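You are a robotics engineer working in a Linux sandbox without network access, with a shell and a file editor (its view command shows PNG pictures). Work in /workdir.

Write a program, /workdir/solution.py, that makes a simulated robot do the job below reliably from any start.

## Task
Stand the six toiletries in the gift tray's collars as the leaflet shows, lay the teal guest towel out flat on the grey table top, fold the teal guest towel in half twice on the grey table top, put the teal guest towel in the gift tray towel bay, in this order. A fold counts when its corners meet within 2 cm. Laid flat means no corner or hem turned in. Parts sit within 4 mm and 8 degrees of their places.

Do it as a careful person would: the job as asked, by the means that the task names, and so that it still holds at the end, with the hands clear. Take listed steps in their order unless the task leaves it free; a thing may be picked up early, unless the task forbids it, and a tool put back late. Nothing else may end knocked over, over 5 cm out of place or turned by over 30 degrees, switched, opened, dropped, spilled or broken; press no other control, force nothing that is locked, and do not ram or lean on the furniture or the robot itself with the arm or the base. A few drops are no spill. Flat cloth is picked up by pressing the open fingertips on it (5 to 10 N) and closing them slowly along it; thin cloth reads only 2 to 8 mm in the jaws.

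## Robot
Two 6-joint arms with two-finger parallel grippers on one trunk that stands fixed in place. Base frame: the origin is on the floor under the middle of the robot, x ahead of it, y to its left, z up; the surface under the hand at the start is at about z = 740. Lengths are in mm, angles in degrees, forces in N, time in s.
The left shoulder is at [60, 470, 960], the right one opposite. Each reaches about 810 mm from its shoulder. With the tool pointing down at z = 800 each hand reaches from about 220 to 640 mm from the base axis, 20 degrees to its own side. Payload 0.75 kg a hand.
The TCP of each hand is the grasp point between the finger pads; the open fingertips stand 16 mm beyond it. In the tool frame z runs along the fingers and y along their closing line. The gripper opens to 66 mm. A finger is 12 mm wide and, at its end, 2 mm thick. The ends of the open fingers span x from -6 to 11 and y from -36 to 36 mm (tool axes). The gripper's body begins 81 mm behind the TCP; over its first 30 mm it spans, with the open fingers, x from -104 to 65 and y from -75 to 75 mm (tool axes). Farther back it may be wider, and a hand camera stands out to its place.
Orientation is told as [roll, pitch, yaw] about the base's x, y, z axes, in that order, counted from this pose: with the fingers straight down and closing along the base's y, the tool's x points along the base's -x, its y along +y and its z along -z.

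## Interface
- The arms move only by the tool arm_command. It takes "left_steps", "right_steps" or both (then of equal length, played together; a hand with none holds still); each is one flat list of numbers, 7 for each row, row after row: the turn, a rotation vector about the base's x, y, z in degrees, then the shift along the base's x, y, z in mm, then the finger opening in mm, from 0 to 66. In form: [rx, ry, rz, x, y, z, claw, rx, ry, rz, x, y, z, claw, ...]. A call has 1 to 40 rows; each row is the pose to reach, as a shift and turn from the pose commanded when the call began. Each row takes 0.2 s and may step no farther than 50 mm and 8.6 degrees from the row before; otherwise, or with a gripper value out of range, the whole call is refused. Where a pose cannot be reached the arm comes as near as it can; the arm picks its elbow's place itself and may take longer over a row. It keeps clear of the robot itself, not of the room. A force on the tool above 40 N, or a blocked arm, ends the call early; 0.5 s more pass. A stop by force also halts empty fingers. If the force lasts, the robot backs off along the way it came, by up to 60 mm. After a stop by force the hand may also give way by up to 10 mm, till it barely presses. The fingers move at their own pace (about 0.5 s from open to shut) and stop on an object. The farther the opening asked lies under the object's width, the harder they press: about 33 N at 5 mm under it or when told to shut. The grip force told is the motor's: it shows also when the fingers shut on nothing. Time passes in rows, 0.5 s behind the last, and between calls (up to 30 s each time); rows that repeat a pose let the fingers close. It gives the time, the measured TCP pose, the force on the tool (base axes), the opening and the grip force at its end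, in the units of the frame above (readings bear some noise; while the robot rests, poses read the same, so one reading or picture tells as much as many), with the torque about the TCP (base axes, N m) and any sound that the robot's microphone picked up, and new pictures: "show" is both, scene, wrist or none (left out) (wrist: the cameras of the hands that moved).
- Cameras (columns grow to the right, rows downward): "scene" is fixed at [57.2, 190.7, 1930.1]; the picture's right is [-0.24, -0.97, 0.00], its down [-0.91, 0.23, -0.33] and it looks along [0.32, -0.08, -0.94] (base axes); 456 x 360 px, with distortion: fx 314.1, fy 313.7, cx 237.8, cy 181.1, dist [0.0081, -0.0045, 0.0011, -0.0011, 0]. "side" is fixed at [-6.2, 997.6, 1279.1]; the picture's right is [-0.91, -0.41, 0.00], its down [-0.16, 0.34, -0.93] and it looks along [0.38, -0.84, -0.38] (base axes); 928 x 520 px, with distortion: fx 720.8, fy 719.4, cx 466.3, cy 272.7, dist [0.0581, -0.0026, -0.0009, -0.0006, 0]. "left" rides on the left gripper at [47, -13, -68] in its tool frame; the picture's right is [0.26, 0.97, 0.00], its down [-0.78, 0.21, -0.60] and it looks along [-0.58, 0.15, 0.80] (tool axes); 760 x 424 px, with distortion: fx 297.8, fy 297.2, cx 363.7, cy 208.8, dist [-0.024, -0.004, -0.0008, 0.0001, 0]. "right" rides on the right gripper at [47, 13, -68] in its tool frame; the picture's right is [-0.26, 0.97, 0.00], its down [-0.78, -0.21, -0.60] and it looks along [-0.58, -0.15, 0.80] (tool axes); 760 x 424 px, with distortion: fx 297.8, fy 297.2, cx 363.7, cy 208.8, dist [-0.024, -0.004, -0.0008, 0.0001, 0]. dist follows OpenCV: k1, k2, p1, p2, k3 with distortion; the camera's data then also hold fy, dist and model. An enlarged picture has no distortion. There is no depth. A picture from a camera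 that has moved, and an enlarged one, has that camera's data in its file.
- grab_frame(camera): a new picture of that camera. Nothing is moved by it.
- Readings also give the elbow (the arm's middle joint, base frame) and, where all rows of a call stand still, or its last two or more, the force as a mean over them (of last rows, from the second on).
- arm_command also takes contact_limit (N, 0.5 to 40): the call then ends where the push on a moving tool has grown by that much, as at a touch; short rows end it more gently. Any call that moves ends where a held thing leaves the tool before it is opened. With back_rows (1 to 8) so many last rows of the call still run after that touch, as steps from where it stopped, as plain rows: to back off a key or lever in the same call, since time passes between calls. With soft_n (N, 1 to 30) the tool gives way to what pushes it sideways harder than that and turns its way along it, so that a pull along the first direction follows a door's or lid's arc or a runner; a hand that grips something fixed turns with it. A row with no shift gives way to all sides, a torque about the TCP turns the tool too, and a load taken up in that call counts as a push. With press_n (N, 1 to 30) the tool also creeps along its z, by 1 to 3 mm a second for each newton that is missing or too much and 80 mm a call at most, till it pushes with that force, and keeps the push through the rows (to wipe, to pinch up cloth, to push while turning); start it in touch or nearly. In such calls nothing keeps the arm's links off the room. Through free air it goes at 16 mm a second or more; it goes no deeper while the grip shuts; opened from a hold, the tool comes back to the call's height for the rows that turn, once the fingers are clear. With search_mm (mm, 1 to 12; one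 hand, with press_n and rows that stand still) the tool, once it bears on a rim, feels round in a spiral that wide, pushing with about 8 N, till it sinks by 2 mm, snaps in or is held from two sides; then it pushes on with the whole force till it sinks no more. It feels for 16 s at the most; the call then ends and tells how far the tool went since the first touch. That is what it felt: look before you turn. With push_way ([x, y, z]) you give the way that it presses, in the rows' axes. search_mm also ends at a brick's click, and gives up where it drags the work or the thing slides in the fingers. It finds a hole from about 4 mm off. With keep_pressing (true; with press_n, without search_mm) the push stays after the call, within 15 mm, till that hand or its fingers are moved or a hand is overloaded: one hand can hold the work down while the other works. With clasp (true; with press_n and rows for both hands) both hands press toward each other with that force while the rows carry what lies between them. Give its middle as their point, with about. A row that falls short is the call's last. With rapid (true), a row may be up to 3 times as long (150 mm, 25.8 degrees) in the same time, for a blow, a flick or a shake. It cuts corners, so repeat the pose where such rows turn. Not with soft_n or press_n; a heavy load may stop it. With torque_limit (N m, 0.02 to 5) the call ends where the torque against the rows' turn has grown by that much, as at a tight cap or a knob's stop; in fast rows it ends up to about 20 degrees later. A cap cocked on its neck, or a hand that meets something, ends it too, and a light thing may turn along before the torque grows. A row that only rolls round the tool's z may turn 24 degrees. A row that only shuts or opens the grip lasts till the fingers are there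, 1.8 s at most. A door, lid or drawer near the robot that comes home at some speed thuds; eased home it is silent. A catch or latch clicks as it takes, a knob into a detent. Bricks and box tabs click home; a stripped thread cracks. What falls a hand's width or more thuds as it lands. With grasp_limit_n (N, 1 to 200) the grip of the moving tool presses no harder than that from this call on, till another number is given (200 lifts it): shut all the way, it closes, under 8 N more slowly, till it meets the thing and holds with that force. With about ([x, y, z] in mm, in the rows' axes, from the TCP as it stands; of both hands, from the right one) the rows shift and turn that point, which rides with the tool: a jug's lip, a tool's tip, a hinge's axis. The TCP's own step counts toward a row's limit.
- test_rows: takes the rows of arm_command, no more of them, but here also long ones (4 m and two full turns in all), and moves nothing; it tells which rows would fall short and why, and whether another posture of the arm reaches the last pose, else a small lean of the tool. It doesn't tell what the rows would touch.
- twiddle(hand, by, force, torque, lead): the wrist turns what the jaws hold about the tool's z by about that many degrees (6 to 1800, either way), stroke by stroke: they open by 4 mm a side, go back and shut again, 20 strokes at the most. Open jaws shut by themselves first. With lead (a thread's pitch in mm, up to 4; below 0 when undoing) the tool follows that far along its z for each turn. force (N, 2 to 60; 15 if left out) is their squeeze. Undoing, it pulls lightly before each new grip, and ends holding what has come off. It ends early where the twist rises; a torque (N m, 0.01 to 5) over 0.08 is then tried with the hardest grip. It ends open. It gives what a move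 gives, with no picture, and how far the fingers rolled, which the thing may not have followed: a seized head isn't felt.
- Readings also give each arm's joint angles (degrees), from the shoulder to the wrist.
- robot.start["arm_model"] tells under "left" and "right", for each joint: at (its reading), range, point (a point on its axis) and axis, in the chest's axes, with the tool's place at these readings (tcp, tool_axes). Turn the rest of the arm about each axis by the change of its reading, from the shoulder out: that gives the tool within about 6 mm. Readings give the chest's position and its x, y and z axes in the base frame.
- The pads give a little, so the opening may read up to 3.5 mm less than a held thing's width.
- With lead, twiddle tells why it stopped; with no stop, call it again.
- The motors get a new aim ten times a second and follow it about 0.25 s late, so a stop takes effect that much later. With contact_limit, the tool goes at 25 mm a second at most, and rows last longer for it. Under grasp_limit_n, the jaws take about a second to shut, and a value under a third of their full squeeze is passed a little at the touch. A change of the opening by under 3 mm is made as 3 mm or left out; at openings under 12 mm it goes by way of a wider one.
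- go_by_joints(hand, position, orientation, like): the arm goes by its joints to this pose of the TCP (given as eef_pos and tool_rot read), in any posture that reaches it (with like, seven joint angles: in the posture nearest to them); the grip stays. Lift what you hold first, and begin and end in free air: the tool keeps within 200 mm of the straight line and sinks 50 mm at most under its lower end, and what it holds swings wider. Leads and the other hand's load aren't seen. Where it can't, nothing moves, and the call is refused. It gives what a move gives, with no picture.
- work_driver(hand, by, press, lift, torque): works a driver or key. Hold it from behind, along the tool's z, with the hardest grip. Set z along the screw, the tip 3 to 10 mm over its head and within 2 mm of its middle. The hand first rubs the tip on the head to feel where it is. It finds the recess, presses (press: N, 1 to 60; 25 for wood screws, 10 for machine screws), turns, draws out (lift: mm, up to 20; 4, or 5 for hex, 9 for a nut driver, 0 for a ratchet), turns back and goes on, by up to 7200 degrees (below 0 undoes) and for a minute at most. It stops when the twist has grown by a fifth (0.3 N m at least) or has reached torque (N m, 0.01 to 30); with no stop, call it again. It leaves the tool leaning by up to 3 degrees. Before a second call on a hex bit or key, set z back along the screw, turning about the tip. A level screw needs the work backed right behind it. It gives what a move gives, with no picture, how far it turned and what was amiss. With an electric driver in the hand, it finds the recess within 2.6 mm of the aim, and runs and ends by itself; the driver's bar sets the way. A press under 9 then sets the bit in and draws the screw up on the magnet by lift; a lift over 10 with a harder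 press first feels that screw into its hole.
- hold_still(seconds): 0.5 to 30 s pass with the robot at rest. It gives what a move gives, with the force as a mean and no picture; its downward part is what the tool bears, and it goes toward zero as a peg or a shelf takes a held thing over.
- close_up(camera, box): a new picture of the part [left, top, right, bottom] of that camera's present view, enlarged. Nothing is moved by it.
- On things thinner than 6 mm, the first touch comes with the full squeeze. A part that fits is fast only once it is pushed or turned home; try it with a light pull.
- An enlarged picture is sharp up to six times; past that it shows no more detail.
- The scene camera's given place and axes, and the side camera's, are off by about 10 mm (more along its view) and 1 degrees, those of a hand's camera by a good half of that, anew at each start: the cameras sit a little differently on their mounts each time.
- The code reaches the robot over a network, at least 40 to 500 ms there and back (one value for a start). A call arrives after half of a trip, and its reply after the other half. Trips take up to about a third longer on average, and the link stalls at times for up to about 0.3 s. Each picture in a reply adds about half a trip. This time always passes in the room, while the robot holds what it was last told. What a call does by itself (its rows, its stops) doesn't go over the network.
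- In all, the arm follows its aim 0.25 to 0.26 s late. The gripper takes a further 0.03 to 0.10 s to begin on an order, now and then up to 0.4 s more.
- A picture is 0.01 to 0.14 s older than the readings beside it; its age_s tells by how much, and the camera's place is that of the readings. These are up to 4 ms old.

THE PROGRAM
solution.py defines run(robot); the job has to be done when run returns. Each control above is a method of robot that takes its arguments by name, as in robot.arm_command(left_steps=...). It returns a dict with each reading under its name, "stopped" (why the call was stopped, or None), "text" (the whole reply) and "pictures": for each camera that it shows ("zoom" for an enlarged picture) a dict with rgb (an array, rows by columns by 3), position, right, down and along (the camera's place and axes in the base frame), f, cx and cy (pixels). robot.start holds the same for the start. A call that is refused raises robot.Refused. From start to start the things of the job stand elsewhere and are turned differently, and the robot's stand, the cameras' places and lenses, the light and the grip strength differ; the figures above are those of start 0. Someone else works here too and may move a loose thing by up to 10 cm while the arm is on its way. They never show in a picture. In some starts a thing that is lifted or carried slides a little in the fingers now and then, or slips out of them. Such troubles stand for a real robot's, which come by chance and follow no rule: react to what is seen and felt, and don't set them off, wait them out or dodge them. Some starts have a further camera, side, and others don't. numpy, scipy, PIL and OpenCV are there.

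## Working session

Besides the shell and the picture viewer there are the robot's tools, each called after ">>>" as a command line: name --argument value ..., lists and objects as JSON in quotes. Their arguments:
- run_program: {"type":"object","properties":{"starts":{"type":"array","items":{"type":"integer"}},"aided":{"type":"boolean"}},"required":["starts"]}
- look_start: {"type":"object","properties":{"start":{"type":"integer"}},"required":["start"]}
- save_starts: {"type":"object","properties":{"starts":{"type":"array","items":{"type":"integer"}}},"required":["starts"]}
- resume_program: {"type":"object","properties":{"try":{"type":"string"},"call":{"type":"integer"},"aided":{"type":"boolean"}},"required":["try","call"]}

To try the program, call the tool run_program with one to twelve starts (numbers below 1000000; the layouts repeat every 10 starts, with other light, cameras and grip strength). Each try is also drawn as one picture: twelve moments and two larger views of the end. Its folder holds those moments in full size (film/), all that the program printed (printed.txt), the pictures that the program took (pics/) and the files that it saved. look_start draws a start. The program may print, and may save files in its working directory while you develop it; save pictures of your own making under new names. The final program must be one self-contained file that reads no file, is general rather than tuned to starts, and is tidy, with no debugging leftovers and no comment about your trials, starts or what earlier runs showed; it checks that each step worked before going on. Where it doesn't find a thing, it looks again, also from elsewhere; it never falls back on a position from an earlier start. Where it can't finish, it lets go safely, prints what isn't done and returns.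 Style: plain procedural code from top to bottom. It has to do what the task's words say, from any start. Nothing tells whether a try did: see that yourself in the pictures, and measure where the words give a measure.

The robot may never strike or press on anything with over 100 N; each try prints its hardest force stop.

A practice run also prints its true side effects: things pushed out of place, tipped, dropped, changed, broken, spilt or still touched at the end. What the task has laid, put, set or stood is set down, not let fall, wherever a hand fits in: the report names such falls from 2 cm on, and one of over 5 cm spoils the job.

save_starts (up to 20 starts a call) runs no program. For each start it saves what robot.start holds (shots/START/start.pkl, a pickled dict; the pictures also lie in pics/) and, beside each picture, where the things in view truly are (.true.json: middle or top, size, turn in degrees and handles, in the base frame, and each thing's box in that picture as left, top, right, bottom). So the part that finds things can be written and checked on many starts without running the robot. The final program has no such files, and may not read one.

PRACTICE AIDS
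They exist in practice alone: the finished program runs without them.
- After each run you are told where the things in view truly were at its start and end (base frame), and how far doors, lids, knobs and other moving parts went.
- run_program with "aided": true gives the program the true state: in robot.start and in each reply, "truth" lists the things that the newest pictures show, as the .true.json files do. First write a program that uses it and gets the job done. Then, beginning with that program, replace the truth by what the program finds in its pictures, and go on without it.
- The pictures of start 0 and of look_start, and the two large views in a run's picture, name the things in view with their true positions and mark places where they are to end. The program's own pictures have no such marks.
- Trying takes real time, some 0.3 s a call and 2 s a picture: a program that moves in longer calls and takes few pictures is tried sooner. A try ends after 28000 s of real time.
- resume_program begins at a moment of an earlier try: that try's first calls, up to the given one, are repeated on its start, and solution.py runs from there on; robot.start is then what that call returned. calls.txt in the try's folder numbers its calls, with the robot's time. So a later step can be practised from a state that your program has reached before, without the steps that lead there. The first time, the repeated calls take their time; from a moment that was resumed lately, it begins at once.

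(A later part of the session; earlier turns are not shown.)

>>> run_program --starts '[30,31,32,33,34,35,36,37,38,39,14,15]' --aided true

```text
start 30: the program did not end by itself; ended at 294 s after 211 calls; force stops 0; side effects: gift jar is still touched; picture: runs/073_start30/film.png
truly, at the start (base frame, mm): small shower gel bottle middle [404.0, 226.0, 783.0], turned 6.0 degrees; small bath foam bottle middle [337.0, 403.0, 783.0], turned -108.0 degrees; rose soap carton middle [345.0, 283.0, 775.0], turned -160.0 degrees; body butter jar middle [664.0, 196.0, 760.0], turned 5.0 degrees; lip balm stick middle [549.0, 191.0, 773.0], turned -90.0 degrees; bath oil vial middle [565.0, 141.0, 772.0], turned -149.0 degrees; teal guest towel middle [350.0, -66.0, 762.0], its own corners [[333.0, 12.0, 743.0], [299.0, -98.0, 747.0], [292.0, -217.0, 749.0], [383.0, 17.0, 746.0]], 25% lying open; grey table top top [528.0, -100.0, 740.0], turned 90.0 degrees; gift tray towel bay top [328.0, -410.0, 746.0], turned 90.0 degrees; gift tray middle [363.0, -410.0, 755.0], turned -90.0 degrees; gift set leaflet middle [665.0, -139.0, 873.0], turned -96.0 degrees
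truly, at the end (base frame, mm): small shower gel bottle middle [466.0, -299.0, 789.0], turned -13.0 degrees; small bath foam bottle middle [466.0, -337.0, 789.0], turned -122.0 degrees; rose soap carton middle [466.0, -391.0, 781.0], turned 90.0 degrees; body butter jar middle [292.0, 109.0, 817.0], turned -55.0 degrees; lip balm stick middle [549.0, 191.0, 773.0], turned -90.0 degrees; bath oil vial middle [565.0, 141.0, 772.0], turned -149.0 degrees; teal guest towel middle [350.0, -66.0, 762.0], its own corners [[333.0, 12.0, 743.0], [299.0, -98.0, 747.0], [292.0, -217.0, 749.0], [383.0, 17.0, 746.0]], 25% lying open; grey table top top [528.0, -100.0, 740.0], turned 90.0 degrees; gift tray towel bay top [329.0, -410.0, 746.0], turned 90.0 degrees; gift tray middle [364.0, -410.0, 755.0], turned -90.0 degrees; gift set leaflet middle [665.0, -139.0, 873.0], turned -96.0 degrees

start 31: the program ran to its end; ended at 1242 s after 952 calls; force stops 0; side effects: none; picture: runs/073_start31/film.png
truly, at the start (base frame, mm): small shower gel bottle middle [383.0, 390.0, 783.0], turned 75.0 degrees; small bath foam bottle middle [301.0, 250.0, 783.0], turned -65.0 degrees; rose soap carton middle [551.0, 297.0, 775.0], turned 161.0 degrees; body butter jar middle [328.0, 551.0, 760.0], turned -42.0 degrees; lip balm stick middle [395.0, 243.0, 773.0], turned -49.0 degrees; bath oil vial middle [421.0, 338.0, 772.0], turned -77.0 degrees; teal guest towel middle [494.0, 59.0, 763.0], its own corners [[453.0, 135.0, 743.0], [442.0, 30.0, 743.0], [499.0, -85.0, 743.0], [501.0, 133.0, 751.0]], 22% lying open; grey table top top [578.0, 50.0, 740.0], turned 90.0 degrees; gift tray towel bay top [378.0, -260.0, 746.0], turned 90.0 degrees; gift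 tray middle [413.0, -260.0, 755.0], turned -90.0 degrees; gift set leaflet middle [715.0, -3.0, 873.0], turned -100.0 degrees
truly, at the end (base frame, mm): small shower gel bottle middle [522.0, -60.0, 789.0], turned 129.0 degrees; small bath foam bottle middle [528.0, -99.0, 789.0], turned 20.0 degrees; rose soap carton middle [344.0, 59.0, 775.0], turned -75.0 degrees; body butter jar middle [328.0, 551.0, 760.0], turned -42.0 degrees; lip balm stick middle [395.0, 243.0, 773.0], turned -49.0 degrees; bath oil vial middle [421.0, 338.0, 772.0], turned -77.0 degrees; teal guest towel middle [493.0, 62.0, 764.0], its own corners [[453.0, 135.0, 743.0], [442.0, 30.0, 743.0], [493.0, -34.0, 743.0], [501.0, 133.0, 748.0]], 21% lying open; grey table top top [578.0, 50.0, 740.0], turned 90.0 degrees; gift tray towel bay top [407.0, -196.0, 746.0], turned 101.0 degrees
Stopped: the soap could not be stood in its collar
Not done: stand the soap in its collar; stand the body butter in its collar; stand the lip balm in its collar; stand the bath oil in its collar; lay the towel out flat; fold the towel in half; fold the towel in half again; put the towel in its bay

start 32: the program ran to its end; ended at 828 s after 557 calls; force stops 0; side effects: none; picture: runs/073_start32/film.png
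truly, at the start (base frame, mm): small shower gel bottle middle [459.0, 267.0, 783.0], turned -23.0 degrees; small bath foam bottle middle [376.0, 422.0, 783.0], turned -178.0 degrees; rose soap carton middle [388.0, 276.0, 775.0], turned 26.0 degrees; body butter jar middle [587.0, 319.0, 760.0], turned -4.0 degrees; lip balm stick middle [432.0, 26.0, 773.0], turned 161.0 degrees; bath oil vial middle [316.0, 249.0, 772.0], turned -89.0 degrees; teal guest towel middle [466.0, -22.0, 765.0], its own corners [[398.0, 113.0, 743.0], [397.0, -35.0, 744.0], [368.0, -99.0, 743.0], [525.0, 55.0, 766.0]], 25% lying open; grey table top top [528.0, -100.0, 740.0], turned 90.0 degrees; gift tray towel bay top [328.0, -410.0, 746.0], turned 90.0 degrees; gift tray middle [363.0, -410.0, 755.0], turned -90.0 degrees; gift set leaflet middle [743.0, -200.0, 873.0], turned -93.0 degrees
truly, at the end (base frame, mm): small shower gel bottle middle [466.0, -297.0, 789.0], turned -39.0 degrees; small bath foam bottle middle [467.0, -336.0, 789.0], turned 153.0 degrees; rose soap carton middle [467.0, -390.0, 781.0], turned -90.0 degrees; body butter jar middle [467.0, -450.0, 766.0], turned -19.0 degrees; lip balm stick middle [467.0, -492.0, 779.0], turned -169.0 degrees; bath oil vial middle [467.0, -524.0, 778.0], turned 16.0 degrees; teal guest towel middle [329.0, -419.0, 758.0], its own corners [[405.0, -341.0, 765.0], [389.0, -324.0, 763.0], [393.0, -326.0, 757.0], [400.0, -336.0, 749.0]], 27% lying open; grey table top top [528.0, -100.0, 740.0], turned 90.0 degrees; gift tray towel bay top [330.0, -409.0, 746.0], turned 90.0 degrees; gift tray middle [365.0, -409.0, 755.0], turned -90.0 degrees
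All done.

start 33: the program ran to its end; ended at 753 s after 484 calls; force stops 0; side effects: none; picture: runs/073_start33/film.png
truly, at the start (base frame, mm): small shower gel bottle middle [376.0, 194.0, 783.0], turned -1.0 degrees; small bath foam bottle middle [289.0, 106.0, 783.0], turned 83.0 degrees; rose soap carton middle [463.0, 451.0, 775.0], turned -19.0 degrees; body butter jar middle [371.0, 474.0, 760.0], turned -73.0 degrees; lip balm stick middle [327.0, 321.0, 773.0], turned -27.0 degrees; bath oil vial middle [456.0, 303.0, 772.0], turned -76.0 degrees; teal guest towel middle [413.0, 78.0, 764.0], its own corners [[409.0, 170.0, 743.0], [353.0, 70.0, 743.0], [336.0, -48.0, 745.0], [441.0, 131.0, 785.0]], 23% lying open; grey table top top [528.0, 0.0, 740.0], turned 90.0 degrees; gift tray towel bay top [328.0, -310.0, 746.0], turned 90.0 degrees; gift tray middle [363.0, -310.0, 755.0], turned -90.0 degrees; gift set leaflet middle [766.0, -139.0, 873.0], turned -87.0 degrees
truly, at the end (base frame, mm): small shower gel bottle middle [465.0, -196.0, 789.0], turned 44.0 degrees; small bath foam bottle middle [465.0, -236.0, 789.0], turned 97.0 degrees; rose soap carton middle [464.0, -290.0, 781.0], turned -90.0 degrees; body butter jar middle [464.0, -348.0, 766.0], turned -102.0 degrees; lip balm stick middle [463.0, -392.0, 779.0], turned -28.0 degrees; bath oil vial middle [464.0, -423.0, 778.0], turned -62.0 degrees; teal guest towel middle [331.0, -310.0, 757.0], its own corners [[409.0, -247.0, 765.0], [401.0, -234.0, 762.0], [398.0, -206.0, 752.0], [404.0, -224.0, 750.0]], 28% lying open; grey table top top [528.0, 0.0, 740.0], turned 90.0 degrees; gift tray towel bay top [328.0, -307.0, 746.0], turned 90.0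 degrees; gift tray middle [363.0, -308.0, 755.0], turned -90.0 degrees
All done.

start 34: the program ran to its end; ended at 1440 s after 797 calls; force stops 0; side effects: none; picture: runs/073_start34/film.png
truly, at the start (base frame, mm): small shower gel bottle middle [235.0, 135.0, 783.0], turned 0.0 degrees; small bath foam bottle middle [358.0, 194.0, 783.0], turned -62.0 degrees; rose soap carton middle [485.0, 323.0, 775.0], turned -39.0 degrees; body butter jar middle [384.0, 310.0, 760.0], turned 85.0 degrees; lip balm stick middle [307.0, 203.0, 773.0], turned -31.0 degrees; bath oil vial middle [424.0, 175.0, 772.0], turned 145.0 degrees; teal guest towel middle [437.0, -62.0, 763.0], its own corners [[453.0, 15.0, 743.0], [384.0, -62.0, 743.0], [355.0, -191.0, 746.0], [492.0, 0.0, 776.0]], 23% lying open; grey table top top [528.0, -100.0, 740.0], turned 90.0 degrees; gift tray towel bay top [328.0, -410.0, 746.0], turned 90.0 degrees; gift set leaflet middle [630.0, -200.0, 873.0], turned -92.0 degrees; gift tray middle [363.0, -410.0, 755.0], turned -90.0 degrees
truly, at the end (base frame, mm): small shower gel bottle middle [467.0, -296.0, 789.0], turned -29.0 degrees; small bath foam bottle middle [466.0, -337.0, 789.0], turned -94.0 degrees; rose soap carton middle [466.0, -391.0, 781.0], turned 90.0 degrees; body butter jar middle [467.0, -451.0, 766.0], turned 83.0 degrees; lip balm stick middle [466.0, -493.0, 779.0], turned -9.0 degrees; bath oil vial middle [467.0, -525.0, 778.0], turned 133.0 degrees; teal guest towel middle [324.0, -403.0, 758.0], its own corners [[229.0, -352.0, 774.0], [243.0, -317.0, 757.0], [256.0, -315.0, 753.0], [253.0, -330.0, 749.0]], 29% lying open; grey table top top [528.0, -100.0, 740.0], turned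 90.0 degrees; gift tray towel bay top [329.0, -409.0, 746.0], turned 90.0 degrees; gift tray middle [364.0, -409.0, 755.0], turned -90.0 degrees
All done.

start 35: the program ran to its end; ended at 787 s after 528 calls; force stops 0; side effects: none; picture: runs/073_start35/film.png
truly, at the start (base frame, mm): small shower gel bottle middle [331.0, 206.0, 783.0], turned -180.0 degrees; small bath foam bottle middle [604.0, 280.0, 783.0], turned 174.0 degrees; rose soap carton middle [248.0, 127.0, 775.0], turned -129.0 degrees; body butter jar middle [405.0, 505.0, 760.0], turned 37.0 degrees; lip balm stick middle [470.0, 314.0, 773.0], turned -5.0 degrees; bath oil vial middle [388.0, 397.0, 772.0], turned -114.0 degrees; teal guest towel middle [426.0, 37.0, 763.0], its own corners [[430.0, 118.0, 743.0], [364.0, 31.0, 743.0], [350.0, -80.0, 743.0], [460.0, 94.0, 767.0]], 24% lying open; grey table top top [528.0, 0.0, 740.0], turned 90.0 degrees; gift tray towel bay top [328.0, -310.0, 746.0], turned 90.0 degrees; gift tray middle [363.0, -310.0, 755.0], turned -90.0 degrees; gift set leaflet middle [632.0, -94.0, 873.0], turned -86.0 degrees
truly, at the end (base frame, mm): small shower gel bottle middle [463.0, -198.0, 789.0], turned -165.0 degrees; small bath foam bottle middle [464.0, -238.0, 789.0], turned 158.0 degrees; rose soap carton middle [464.0, -291.0, 781.0], turned -90.0 degrees; body butter jar middle [464.0, -349.0, 766.0], turned 8.0 degrees; lip balm stick middle [465.0, -394.0, 779.0], turned -49.0 degrees; bath oil vial middle [465.0, -424.0, 778.0], turned -128.0 degrees; teal guest towel middle [327.0, -313.0, 758.0], its own corners [[261.0, -222.0, 763.0], [263.0, -240.0, 768.0], [251.0, -231.0, 749.0], [253.0, -226.0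, 761.0]], 27% lying open; grey table top top [528.0, 0.0, 740.0], turned 90.0 degrees; gift tray towel bay top [327.0, -310.0, 746.0], turned 90.0 degrees; gift tray middle [362.0, -310.0, 755.0], turned -90.0 degrees
All done.

start 36: the program ran to its end; ended at 1810 s after 1019 calls; force stops 0; side effects: none; picture: runs/073_start36/film.png
truly, at the start (base frame, mm): small shower gel bottle middle [350.0, 229.0, 783.0], turned -61.0 degrees; small bath foam bottle middle [420.0, 474.0, 783.0], turned -28.0 degrees; rose soap carton middle [550.0, 139.0, 775.0], turned -123.0 degrees; body butter jar middle [353.0, 147.0, 760.0], turned 10.0 degrees; lip balm stick middle [657.0, 324.0, 773.0], turned -133.0 degrees; bath oil vial middle [437.0, 264.0, 772.0], turned 11.0 degrees; teal guest towel middle [467.0, 1.0, 763.0], its own corners [[428.0, 80.0, 743.0], [416.0, -29.0, 743.0], [480.0, -146.0, 744.0], [485.0, 84.0, 751.0]], 22% lying open; grey table top top [628.0, 0.0, 740.0], turned 90.0 degrees; gift tray towel bay top [428.0, -310.0, 746.0], turned 90.0 degrees; gift tray middle [463.0, -310.0, 755.0], turned -90.0 degrees
truly, at the end (base frame, mm): small shower gel bottle middle [568.0, -201.0, 789.0], turned -46.0 degrees; small bath foam bottle middle [568.0, -239.0, 789.0], turned -60.0 degrees; rose soap carton middle [567.0, -294.0, 781.0], turned -90.0 degrees; body butter jar middle [567.0, -353.0, 766.0], turned 39.0 degrees; lip balm stick middle [568.0, -396.0, 779.0], turned -149.0 degrees; bath oil vial middle [568.0, -427.0, 778.0], turned 10.0 degrees; teal guest towel middle [464.0, 111.0, 746.0], its own corners [[533.0, 285.0, 754.0], [532.0, 289.0, 749.0], [538.0, -66.0, 744.0], [520.0, -68.0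, 754.0]], 51% lying open; grey table top top [628.0, 0.0, 740.0], turned 90.0 degrees; gift tray towel bay top [431.0, -312.0, 746.0], turned 90.0 degrees; gift tray middle [466.0, -312.0, 755.0], turned -90.0 degrees

start 37: the program ran to its end; ended at 1950 s after 1091 calls; force stops 0; side effects: none; picture: runs/073_start37/film.png
truly, at the start (base frame, mm): small shower gel bottle middle [601.0, 364.0, 783.0], turned 160.0 degrees; small bath foam bottle middle [347.0, 56.0, 783.0], turned -140.0 degrees; rose soap carton middle [392.0, 288.0, 775.0], turned -168.0 degrees; body butter jar middle [484.0, 290.0, 760.0], turned -180.0 degrees; lip balm stick middle [403.0, 89.0, 773.0], turned -122.0 degrees; bath oil vial middle [569.0, 123.0, 772.0], turned -107.0 degrees; teal guest towel middle [491.0, 12.0, 763.0], its own corners [[491.0, 92.0, 743.0], [435.0, 4.0, 743.0], [422.0, -125.0, 748.0], [542.0, 89.0, 748.0]], 23% lying open; grey table top top [578.0, -50.0, 740.0], turned 90.0 degrees; gift tray towel bay top [378.0, -360.0, 746.0], turned 90.0 degrees; gift tray middle [413.0, -360.0, 755.0], turned -90.0 degrees; gift set leaflet middle [747.0, -27.0, 873.0], turned -77.0 degrees
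truly, at the end (base frame, mm): small shower gel bottle middle [513.0, -247.0, 789.0], turned 175.0 degrees; small bath foam bottle middle [514.0, -288.0, 789.0], turned -111.0 degrees; rose soap carton middle [513.0, -341.0, 781.0], turned 90.0 degrees; body butter jar middle [514.0, -400.0, 766.0], turned -174.0 degrees; lip balm stick middle [513.0, -444.0, 779.0], turned -92.0 degrees; bath oil vial middle [514.0, -475.0, 778.0], turned -108.0 degrees; teal guest towel middle [439.0, 78.0, 748.0], its own corners [[270.0, 148.0, 748.0], [519.0, 299.0, 753.0], [342.0, -1.0, 743.0], [438.0, -87.0, 749.0]], 57% lying open; grey table top top [578.0, -50.0, 740.0], turned 90.0 degrees; gift tray towel bay top [377.0, -360.0, 746.0], turned 90.0 degrees; gift set leaflet middle [747.0, -27.0, 873.0], turned -77.0 degrees; gift tray middle [412.0, -359.0, 755.0], turned -90.0 degrees; bath bead box middle [848.0, 550.0, 777.0], turned -97.0 degrees

start 38: the program ran to its end; ended at 1597 s after 808 calls; force stops 0; side effects: none; picture: runs/073_start38/film.png
truly, at the start (base frame, mm): small shower gel bottle middle [365.0, 186.0, 783.0], turned 171.0 degrees; small bath foam bottle middle [486.0, 189.0, 783.0], turned 138.0 degrees; rose soap carton middle [456.0, 260.0, 775.0], turned -11.0 degrees; body butter jar middle [483.0, 16.0, 760.0], turned 115.0 degrees; lip balm stick middle [462.0, 317.0, 773.0], turned 52.0 degrees; bath oil vial middle [294.0, 125.0, 772.0], turned 94.0 degrees; teal guest towel middle [362.0, -147.0, 764.0], its own corners [[359.0, -67.0, 743.0], [306.0, -154.0, 743.0], [308.0, -286.0, 743.0], [415.0, -75.0, 753.0]], 23% lying open; grey table top top [528.0, -150.0, 740.0], turned 90.0 degrees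; gift tray towel bay top [328.0, -460.0, 746.0], turned 90.0 degrees; gift tray middle [363.0, -460.0, 755.0], turned -90.0 degrees; gift set leaflet middle [708.0, -93.0, 873.0], turned -81.0 degrees
truly, at the end (base frame, mm): small shower gel bottle middle [467.0, -348.0, 789.0], turned -172.0 degrees; small bath foam bottle middle [467.0, -388.0, 789.0], turned 174.0 degrees; rose soap carton middle [467.0, -442.0, 781.0], turned -90.0 degrees; body butter jar middle [466.0, -502.0, 766.0], turned 156.0 degrees; lip balm stick middle [465.0, -544.0, 779.0], turned 6.0 degrees; bath oil vial middle [466.0, -575.0, 778.0], turned 124.0 degrees; teal guest towel middle [465.0, 104.0, 746.0], its own corners [[536.0, 280.0, 749.0], [540.0, 279.0, 744.0], [534.0, -74.0, 743.0], [517.0, -71.0, 766.0]], 52% lying open; grey table top top [528.0, -150.0, 740.0], turned 90.0 degrees; gift tray towel bay top [329.0, -460.0, 746.0], turned 90.0 degrees; gift tray middle [364.0, -460.0, 755.0], turned -90.0 degrees
Stopped: the left hand has no clear way
Not done: fold the towel in half again; put the towel in its bay

start 39: the program ran to its end; ended at 836 s after 507 calls; force stops 1, the hardest at 40 N; side effects: none; picture: runs/073_start39/film.png
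truly, at the start (base frame, mm): small shower gel bottle middle [323.0, 174.0, 783.0], turned -100.0 degrees; small bath foam bottle middle [418.0, 210.0, 783.0], turned 65.0 degrees; rose soap carton middle [560.0, 125.0, 775.0], turned 84.0 degrees; body butter jar middle [418.0, 56.0, 760.0], turned 114.0 degrees; lip balm stick middle [387.0, -16.0, 773.0], turned 167.0 degrees; bath oil vial middle [488.0, 65.0, 772.0], turned 117.0 degrees; teal guest towel middle [510.0, -163.0, 763.0], its own corners [[491.0, -81.0, 743.0], [454.0, -178.0, 743.0], [457.0, -306.0, 749.0], [539.0, -93.0, 750.0]], 23% lying open; grey table top top [578.0, -150.0, 740.0], turned 90.0 degrees; gift tray towel bay top [378.0, -460.0, 746.0], turned 90.0 degrees; gift tray middle [413.0, -460.0, 755.0], turned -90.0 degrees
truly, at the end (base frame, mm): small shower gel bottle middle [512.0, -348.0, 789.0], turned -85.0 degrees; small bath foam bottle middle [512.0, -388.0, 789.0], turned 33.0 degrees; rose soap carton middle [512.0, -441.0, 781.0], turned 90.0 degrees; body butter jar middle [511.0, -501.0, 766.0], turned 158.0 degrees; lip balm stick middle [511.0, -543.0, 779.0], turned -163.0 degrees; bath oil vial middle [511.0, -575.0, 778.0], turned 162.0 degrees; teal guest towel middle [372.0, -466.0, 757.0], its own corners [[451.0, -398.0, 766.0], [443.0, -390.0, 761.0], [435.0, -363.0, 751.0], [441.0, -377.0, 749.0]], 28% lying open; grey table top top [578.0, -150.0, 740.0], turned 90.0 degrees; gift tray towel bay top [375.0, -460.0, 746.0], turned 90.0 degrees; gift tray middle [410.0, -460.0, 755.0], turned -90.0 degrees
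All done.

start 14: the program ran to its end; ended at 1552 s after 807 calls; force stops 0; side effects: none; picture: runs/073_start14/film.png
truly, at the start (base frame, mm): small shower gel bottle middle [235.0, 135.0, 783.0], turned 0.0 degrees; small bath foam bottle middle [358.0, 194.0, 783.0], turned -62.0 degrees; rose soap carton middle [485.0, 323.0, 775.0], turned -39.0 degrees; body butter jar middle [384.0, 310.0, 760.0], turned 85.0 degrees; lip balm stick middle [307.0, 203.0, 773.0], turned -31.0 degrees; bath oil vial middle [424.0, 175.0, 772.0], turned 145.0 degrees; teal guest towel middle [437.0, -62.0, 763.0], its own corners [[453.0, 15.0, 743.0], [384.0, -62.0, 743.0], [355.0, -191.0, 746.0], [492.0, 0.0, 776.0]], 23% lying open; grey table top top [528.0, -100.0, 740.0], turned 90.0 degrees; gift tray towel bay top [328.0, -410.0, 746.0], turned 90.0 degrees; gift tray middle [363.0, -410.0, 755.0], turned -90.0 degrees; gift set leaflet middle [630.0, -200.0, 873.0], turned -92.0 degrees
truly, at the end (base frame, mm): small shower gel bottle middle [465.0, -298.0, 789.0], turned -31.0 degrees; small bath foam bottle middle [464.0, -337.0, 789.0], turned -74.0 degrees; rose soap carton middle [464.0, -391.0, 781.0], turned -89.0 degrees; body butter jar middle [465.0, -451.0, 766.0], turned 84.0 degrees; lip balm stick middle [466.0, -493.0, 779.0], turned -11.0 degrees; bath oil vial middle [464.0, -525.0, 778.0], turned 130.0 degrees; teal guest towel middle [329.0, -414.0, 758.0], its own corners [[251.0, -336.0, 749.0], [255.0, -329.0, 755.0], [256.0, -327.0, 762.0], [255.0, -344.0, 766.0]], 26% lying open; grey table top top [528.0, -100.0, 740.0], turned 90.0 degrees; gift tray towel bay top [327.0, -410.0, 746.0], turned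 90.0 degrees; gift tray middle [362.0, -410.0, 755.0], turned -90.0 degrees
All done.

start 15: the program did not end by itself; ended at 306 s after 190 calls; force stops 0; side effects: gift jar is still touched; gift jar does not stay where it was left; picture: runs/073_start15/film.png
truly, at the start (base frame, mm): small shower gel bottle middle [331.0, 206.0, 783.0], turned -180.0 degrees; small bath foam bottle middle [604.0, 280.0, 783.0], turned 174.0 degrees; rose soap carton middle [248.0, 127.0, 775.0], turned -129.0 degrees; body butter jar middle [405.0, 505.0, 760.0], turned 37.0 degrees; lip balm stick middle [470.0, 314.0, 773.0], turned -5.0 degrees; bath oil vial middle [388.0, 397.0, 772.0], turned -114.0 degrees; teal guest towel middle [426.0, 37.0, 763.0], its own corners [[430.0, 118.0, 743.0], [364.0, 31.0, 743.0], [350.0, -80.0, 743.0], [460.0, 94.0, 767.0]], 24% lying open; grey table top top [528.0, 0.0, 740.0], turned 90.0 degrees; gift tray towel bay top [328.0, -310.0, 746.0], turned 90.0 degrees; gift tray middle [363.0, -310.0, 755.0], turned -90.0 degrees; gift set leaflet middle [632.0, -94.0, 873.0], turned -86.0 degrees
truly, at the end (base frame, mm): small shower gel bottle middle [467.0, -195.0, 789.0], turned -166.0 degrees; small bath foam bottle middle [466.0, -237.0, 789.0], turned 159.0 degrees; rose soap carton middle [466.0, -290.0, 781.0], turned -90.0 degrees; body butter jar middle [296.0, -26.0, 796.0], turned -23.0 degrees; lip balm stick middle [470.0, 314.0, 773.0], turned -5.0 degrees; bath oil vial middle [388.0, 397.0, 772.0], turned -114.0 degrees; teal guest towel middle [426.0, 37.0, 763.0], its own corners [[430.0, 118.0, 743.0], [364.0, 31.0, 743.0], [350.0, -80.0, 743.0], [460.0, 94.0, 767.0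]], 24% lying open; grey table top top [528.0, 0.0, 740.0], turned 90.0 degrees; gift tray towel bay top [330.0, -308.0, 746.0], turned 90.0 degrees; gift tray middle [365.0, -308.0, 755.0], turned -90.0 degrees; gift set leaflet middle [632.0, -94.0, 873.0], turned -86.0 degrees
```

```bash
cd /workdir; for s in 30 15; do echo == $s; cat runs/073_start$s/printed.txt | tail -5; tail -8 runs/073_start$s/log.txt | cut -c1-260; tail -3 runs/073_start$s/calls.txt | cut -c1-200; ls runs/073_start$s; done
```

```text
== 30
#204 t=284 real=373 move<pick<w l n=4 [660.8 193.5 773.7] F=[-15.1   5.6   3.7] o=66.1 g=0.0    
#205 t=285 real=374 move<settle<pick<w l n=1 [663.4 190.8 769.9] F=[-15.5   6.1   2.2] o=66.1 g=0.0    
#206 grab_frame left look<look_<pick<w<pack
#207 t=288 real=377 set_claws<pick<w<pack l n=7 [663.7 190.3 769.4] F=[-15.3   5.3   3.3] o=40.9 g=24.7    
#208 grab_frame left look<look_<pick<w<pack
#209 t=289 real=380 move<pick<w l n=2 [663.  189.  795.9] F=[ 5.5 -0.9 -5.9] o=40.9 g=24.9    
#210 t=294 real=386 move<travel<carry l n=20 [287.  104.7 826.3] F=[ 0.9 -2.3  2.6] o=40.9 g=25.0    
#211 grab_frame left look<look_<set_down<pack<w
209 288.7 s arm_command
210 293.5 s arm_command
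211 293.6 s grab_frame
calls.txt
film
film.png
log.txt
pics
printed.txt
solution.py
state_143.pkl
state_199.pkl
state_50.pkl
state_91.pkl
== 15
#183 t=293 real=369 move<settle<pick<w l n=1 [391.6 507.3 823.7] F=[-0.8  0.1 -6.3] o=66.1 g=0.1    
#184 t=294 real=371 move<pick<w l n=5 [407.5 505.9 769.5] F=[-6.2 -1.   1.4] o=66.1 g=0.1    
#185 close_up left look<look_<pick<w<pack
#186 t=298 real=374 set_claws<pick<w<pack l n=7 [410.4 505.3 769.8] F=[-3.9 -1.5  2.8] o=40.9 g=23.9    
#187 grab_frame left look<look_<pick<w<pack
#188 t=299 real=377 move<pick<w l n=2 [408.2 505.5 803.1] F=[-1.4  1.  -6.6] o=40.9 g=24.2    
#189 t=305 real=384 move<travel<carry l n=25 [301.7 -26.9 804.1] F=[ 0.2 -1.3  3.3] o=40.9 g=24.0    
#190 grab_frame left look<look_<set_down<pack<w
188 299.1 s arm_command
189 305.1 s arm_command
190 305.4 s grab_frame
calls.txt
film
film.png
log.txt
pics
printed.txt
solution.py
state_137.pkl
state_179.pkl
state_50.pkl
state_92.pkl
```

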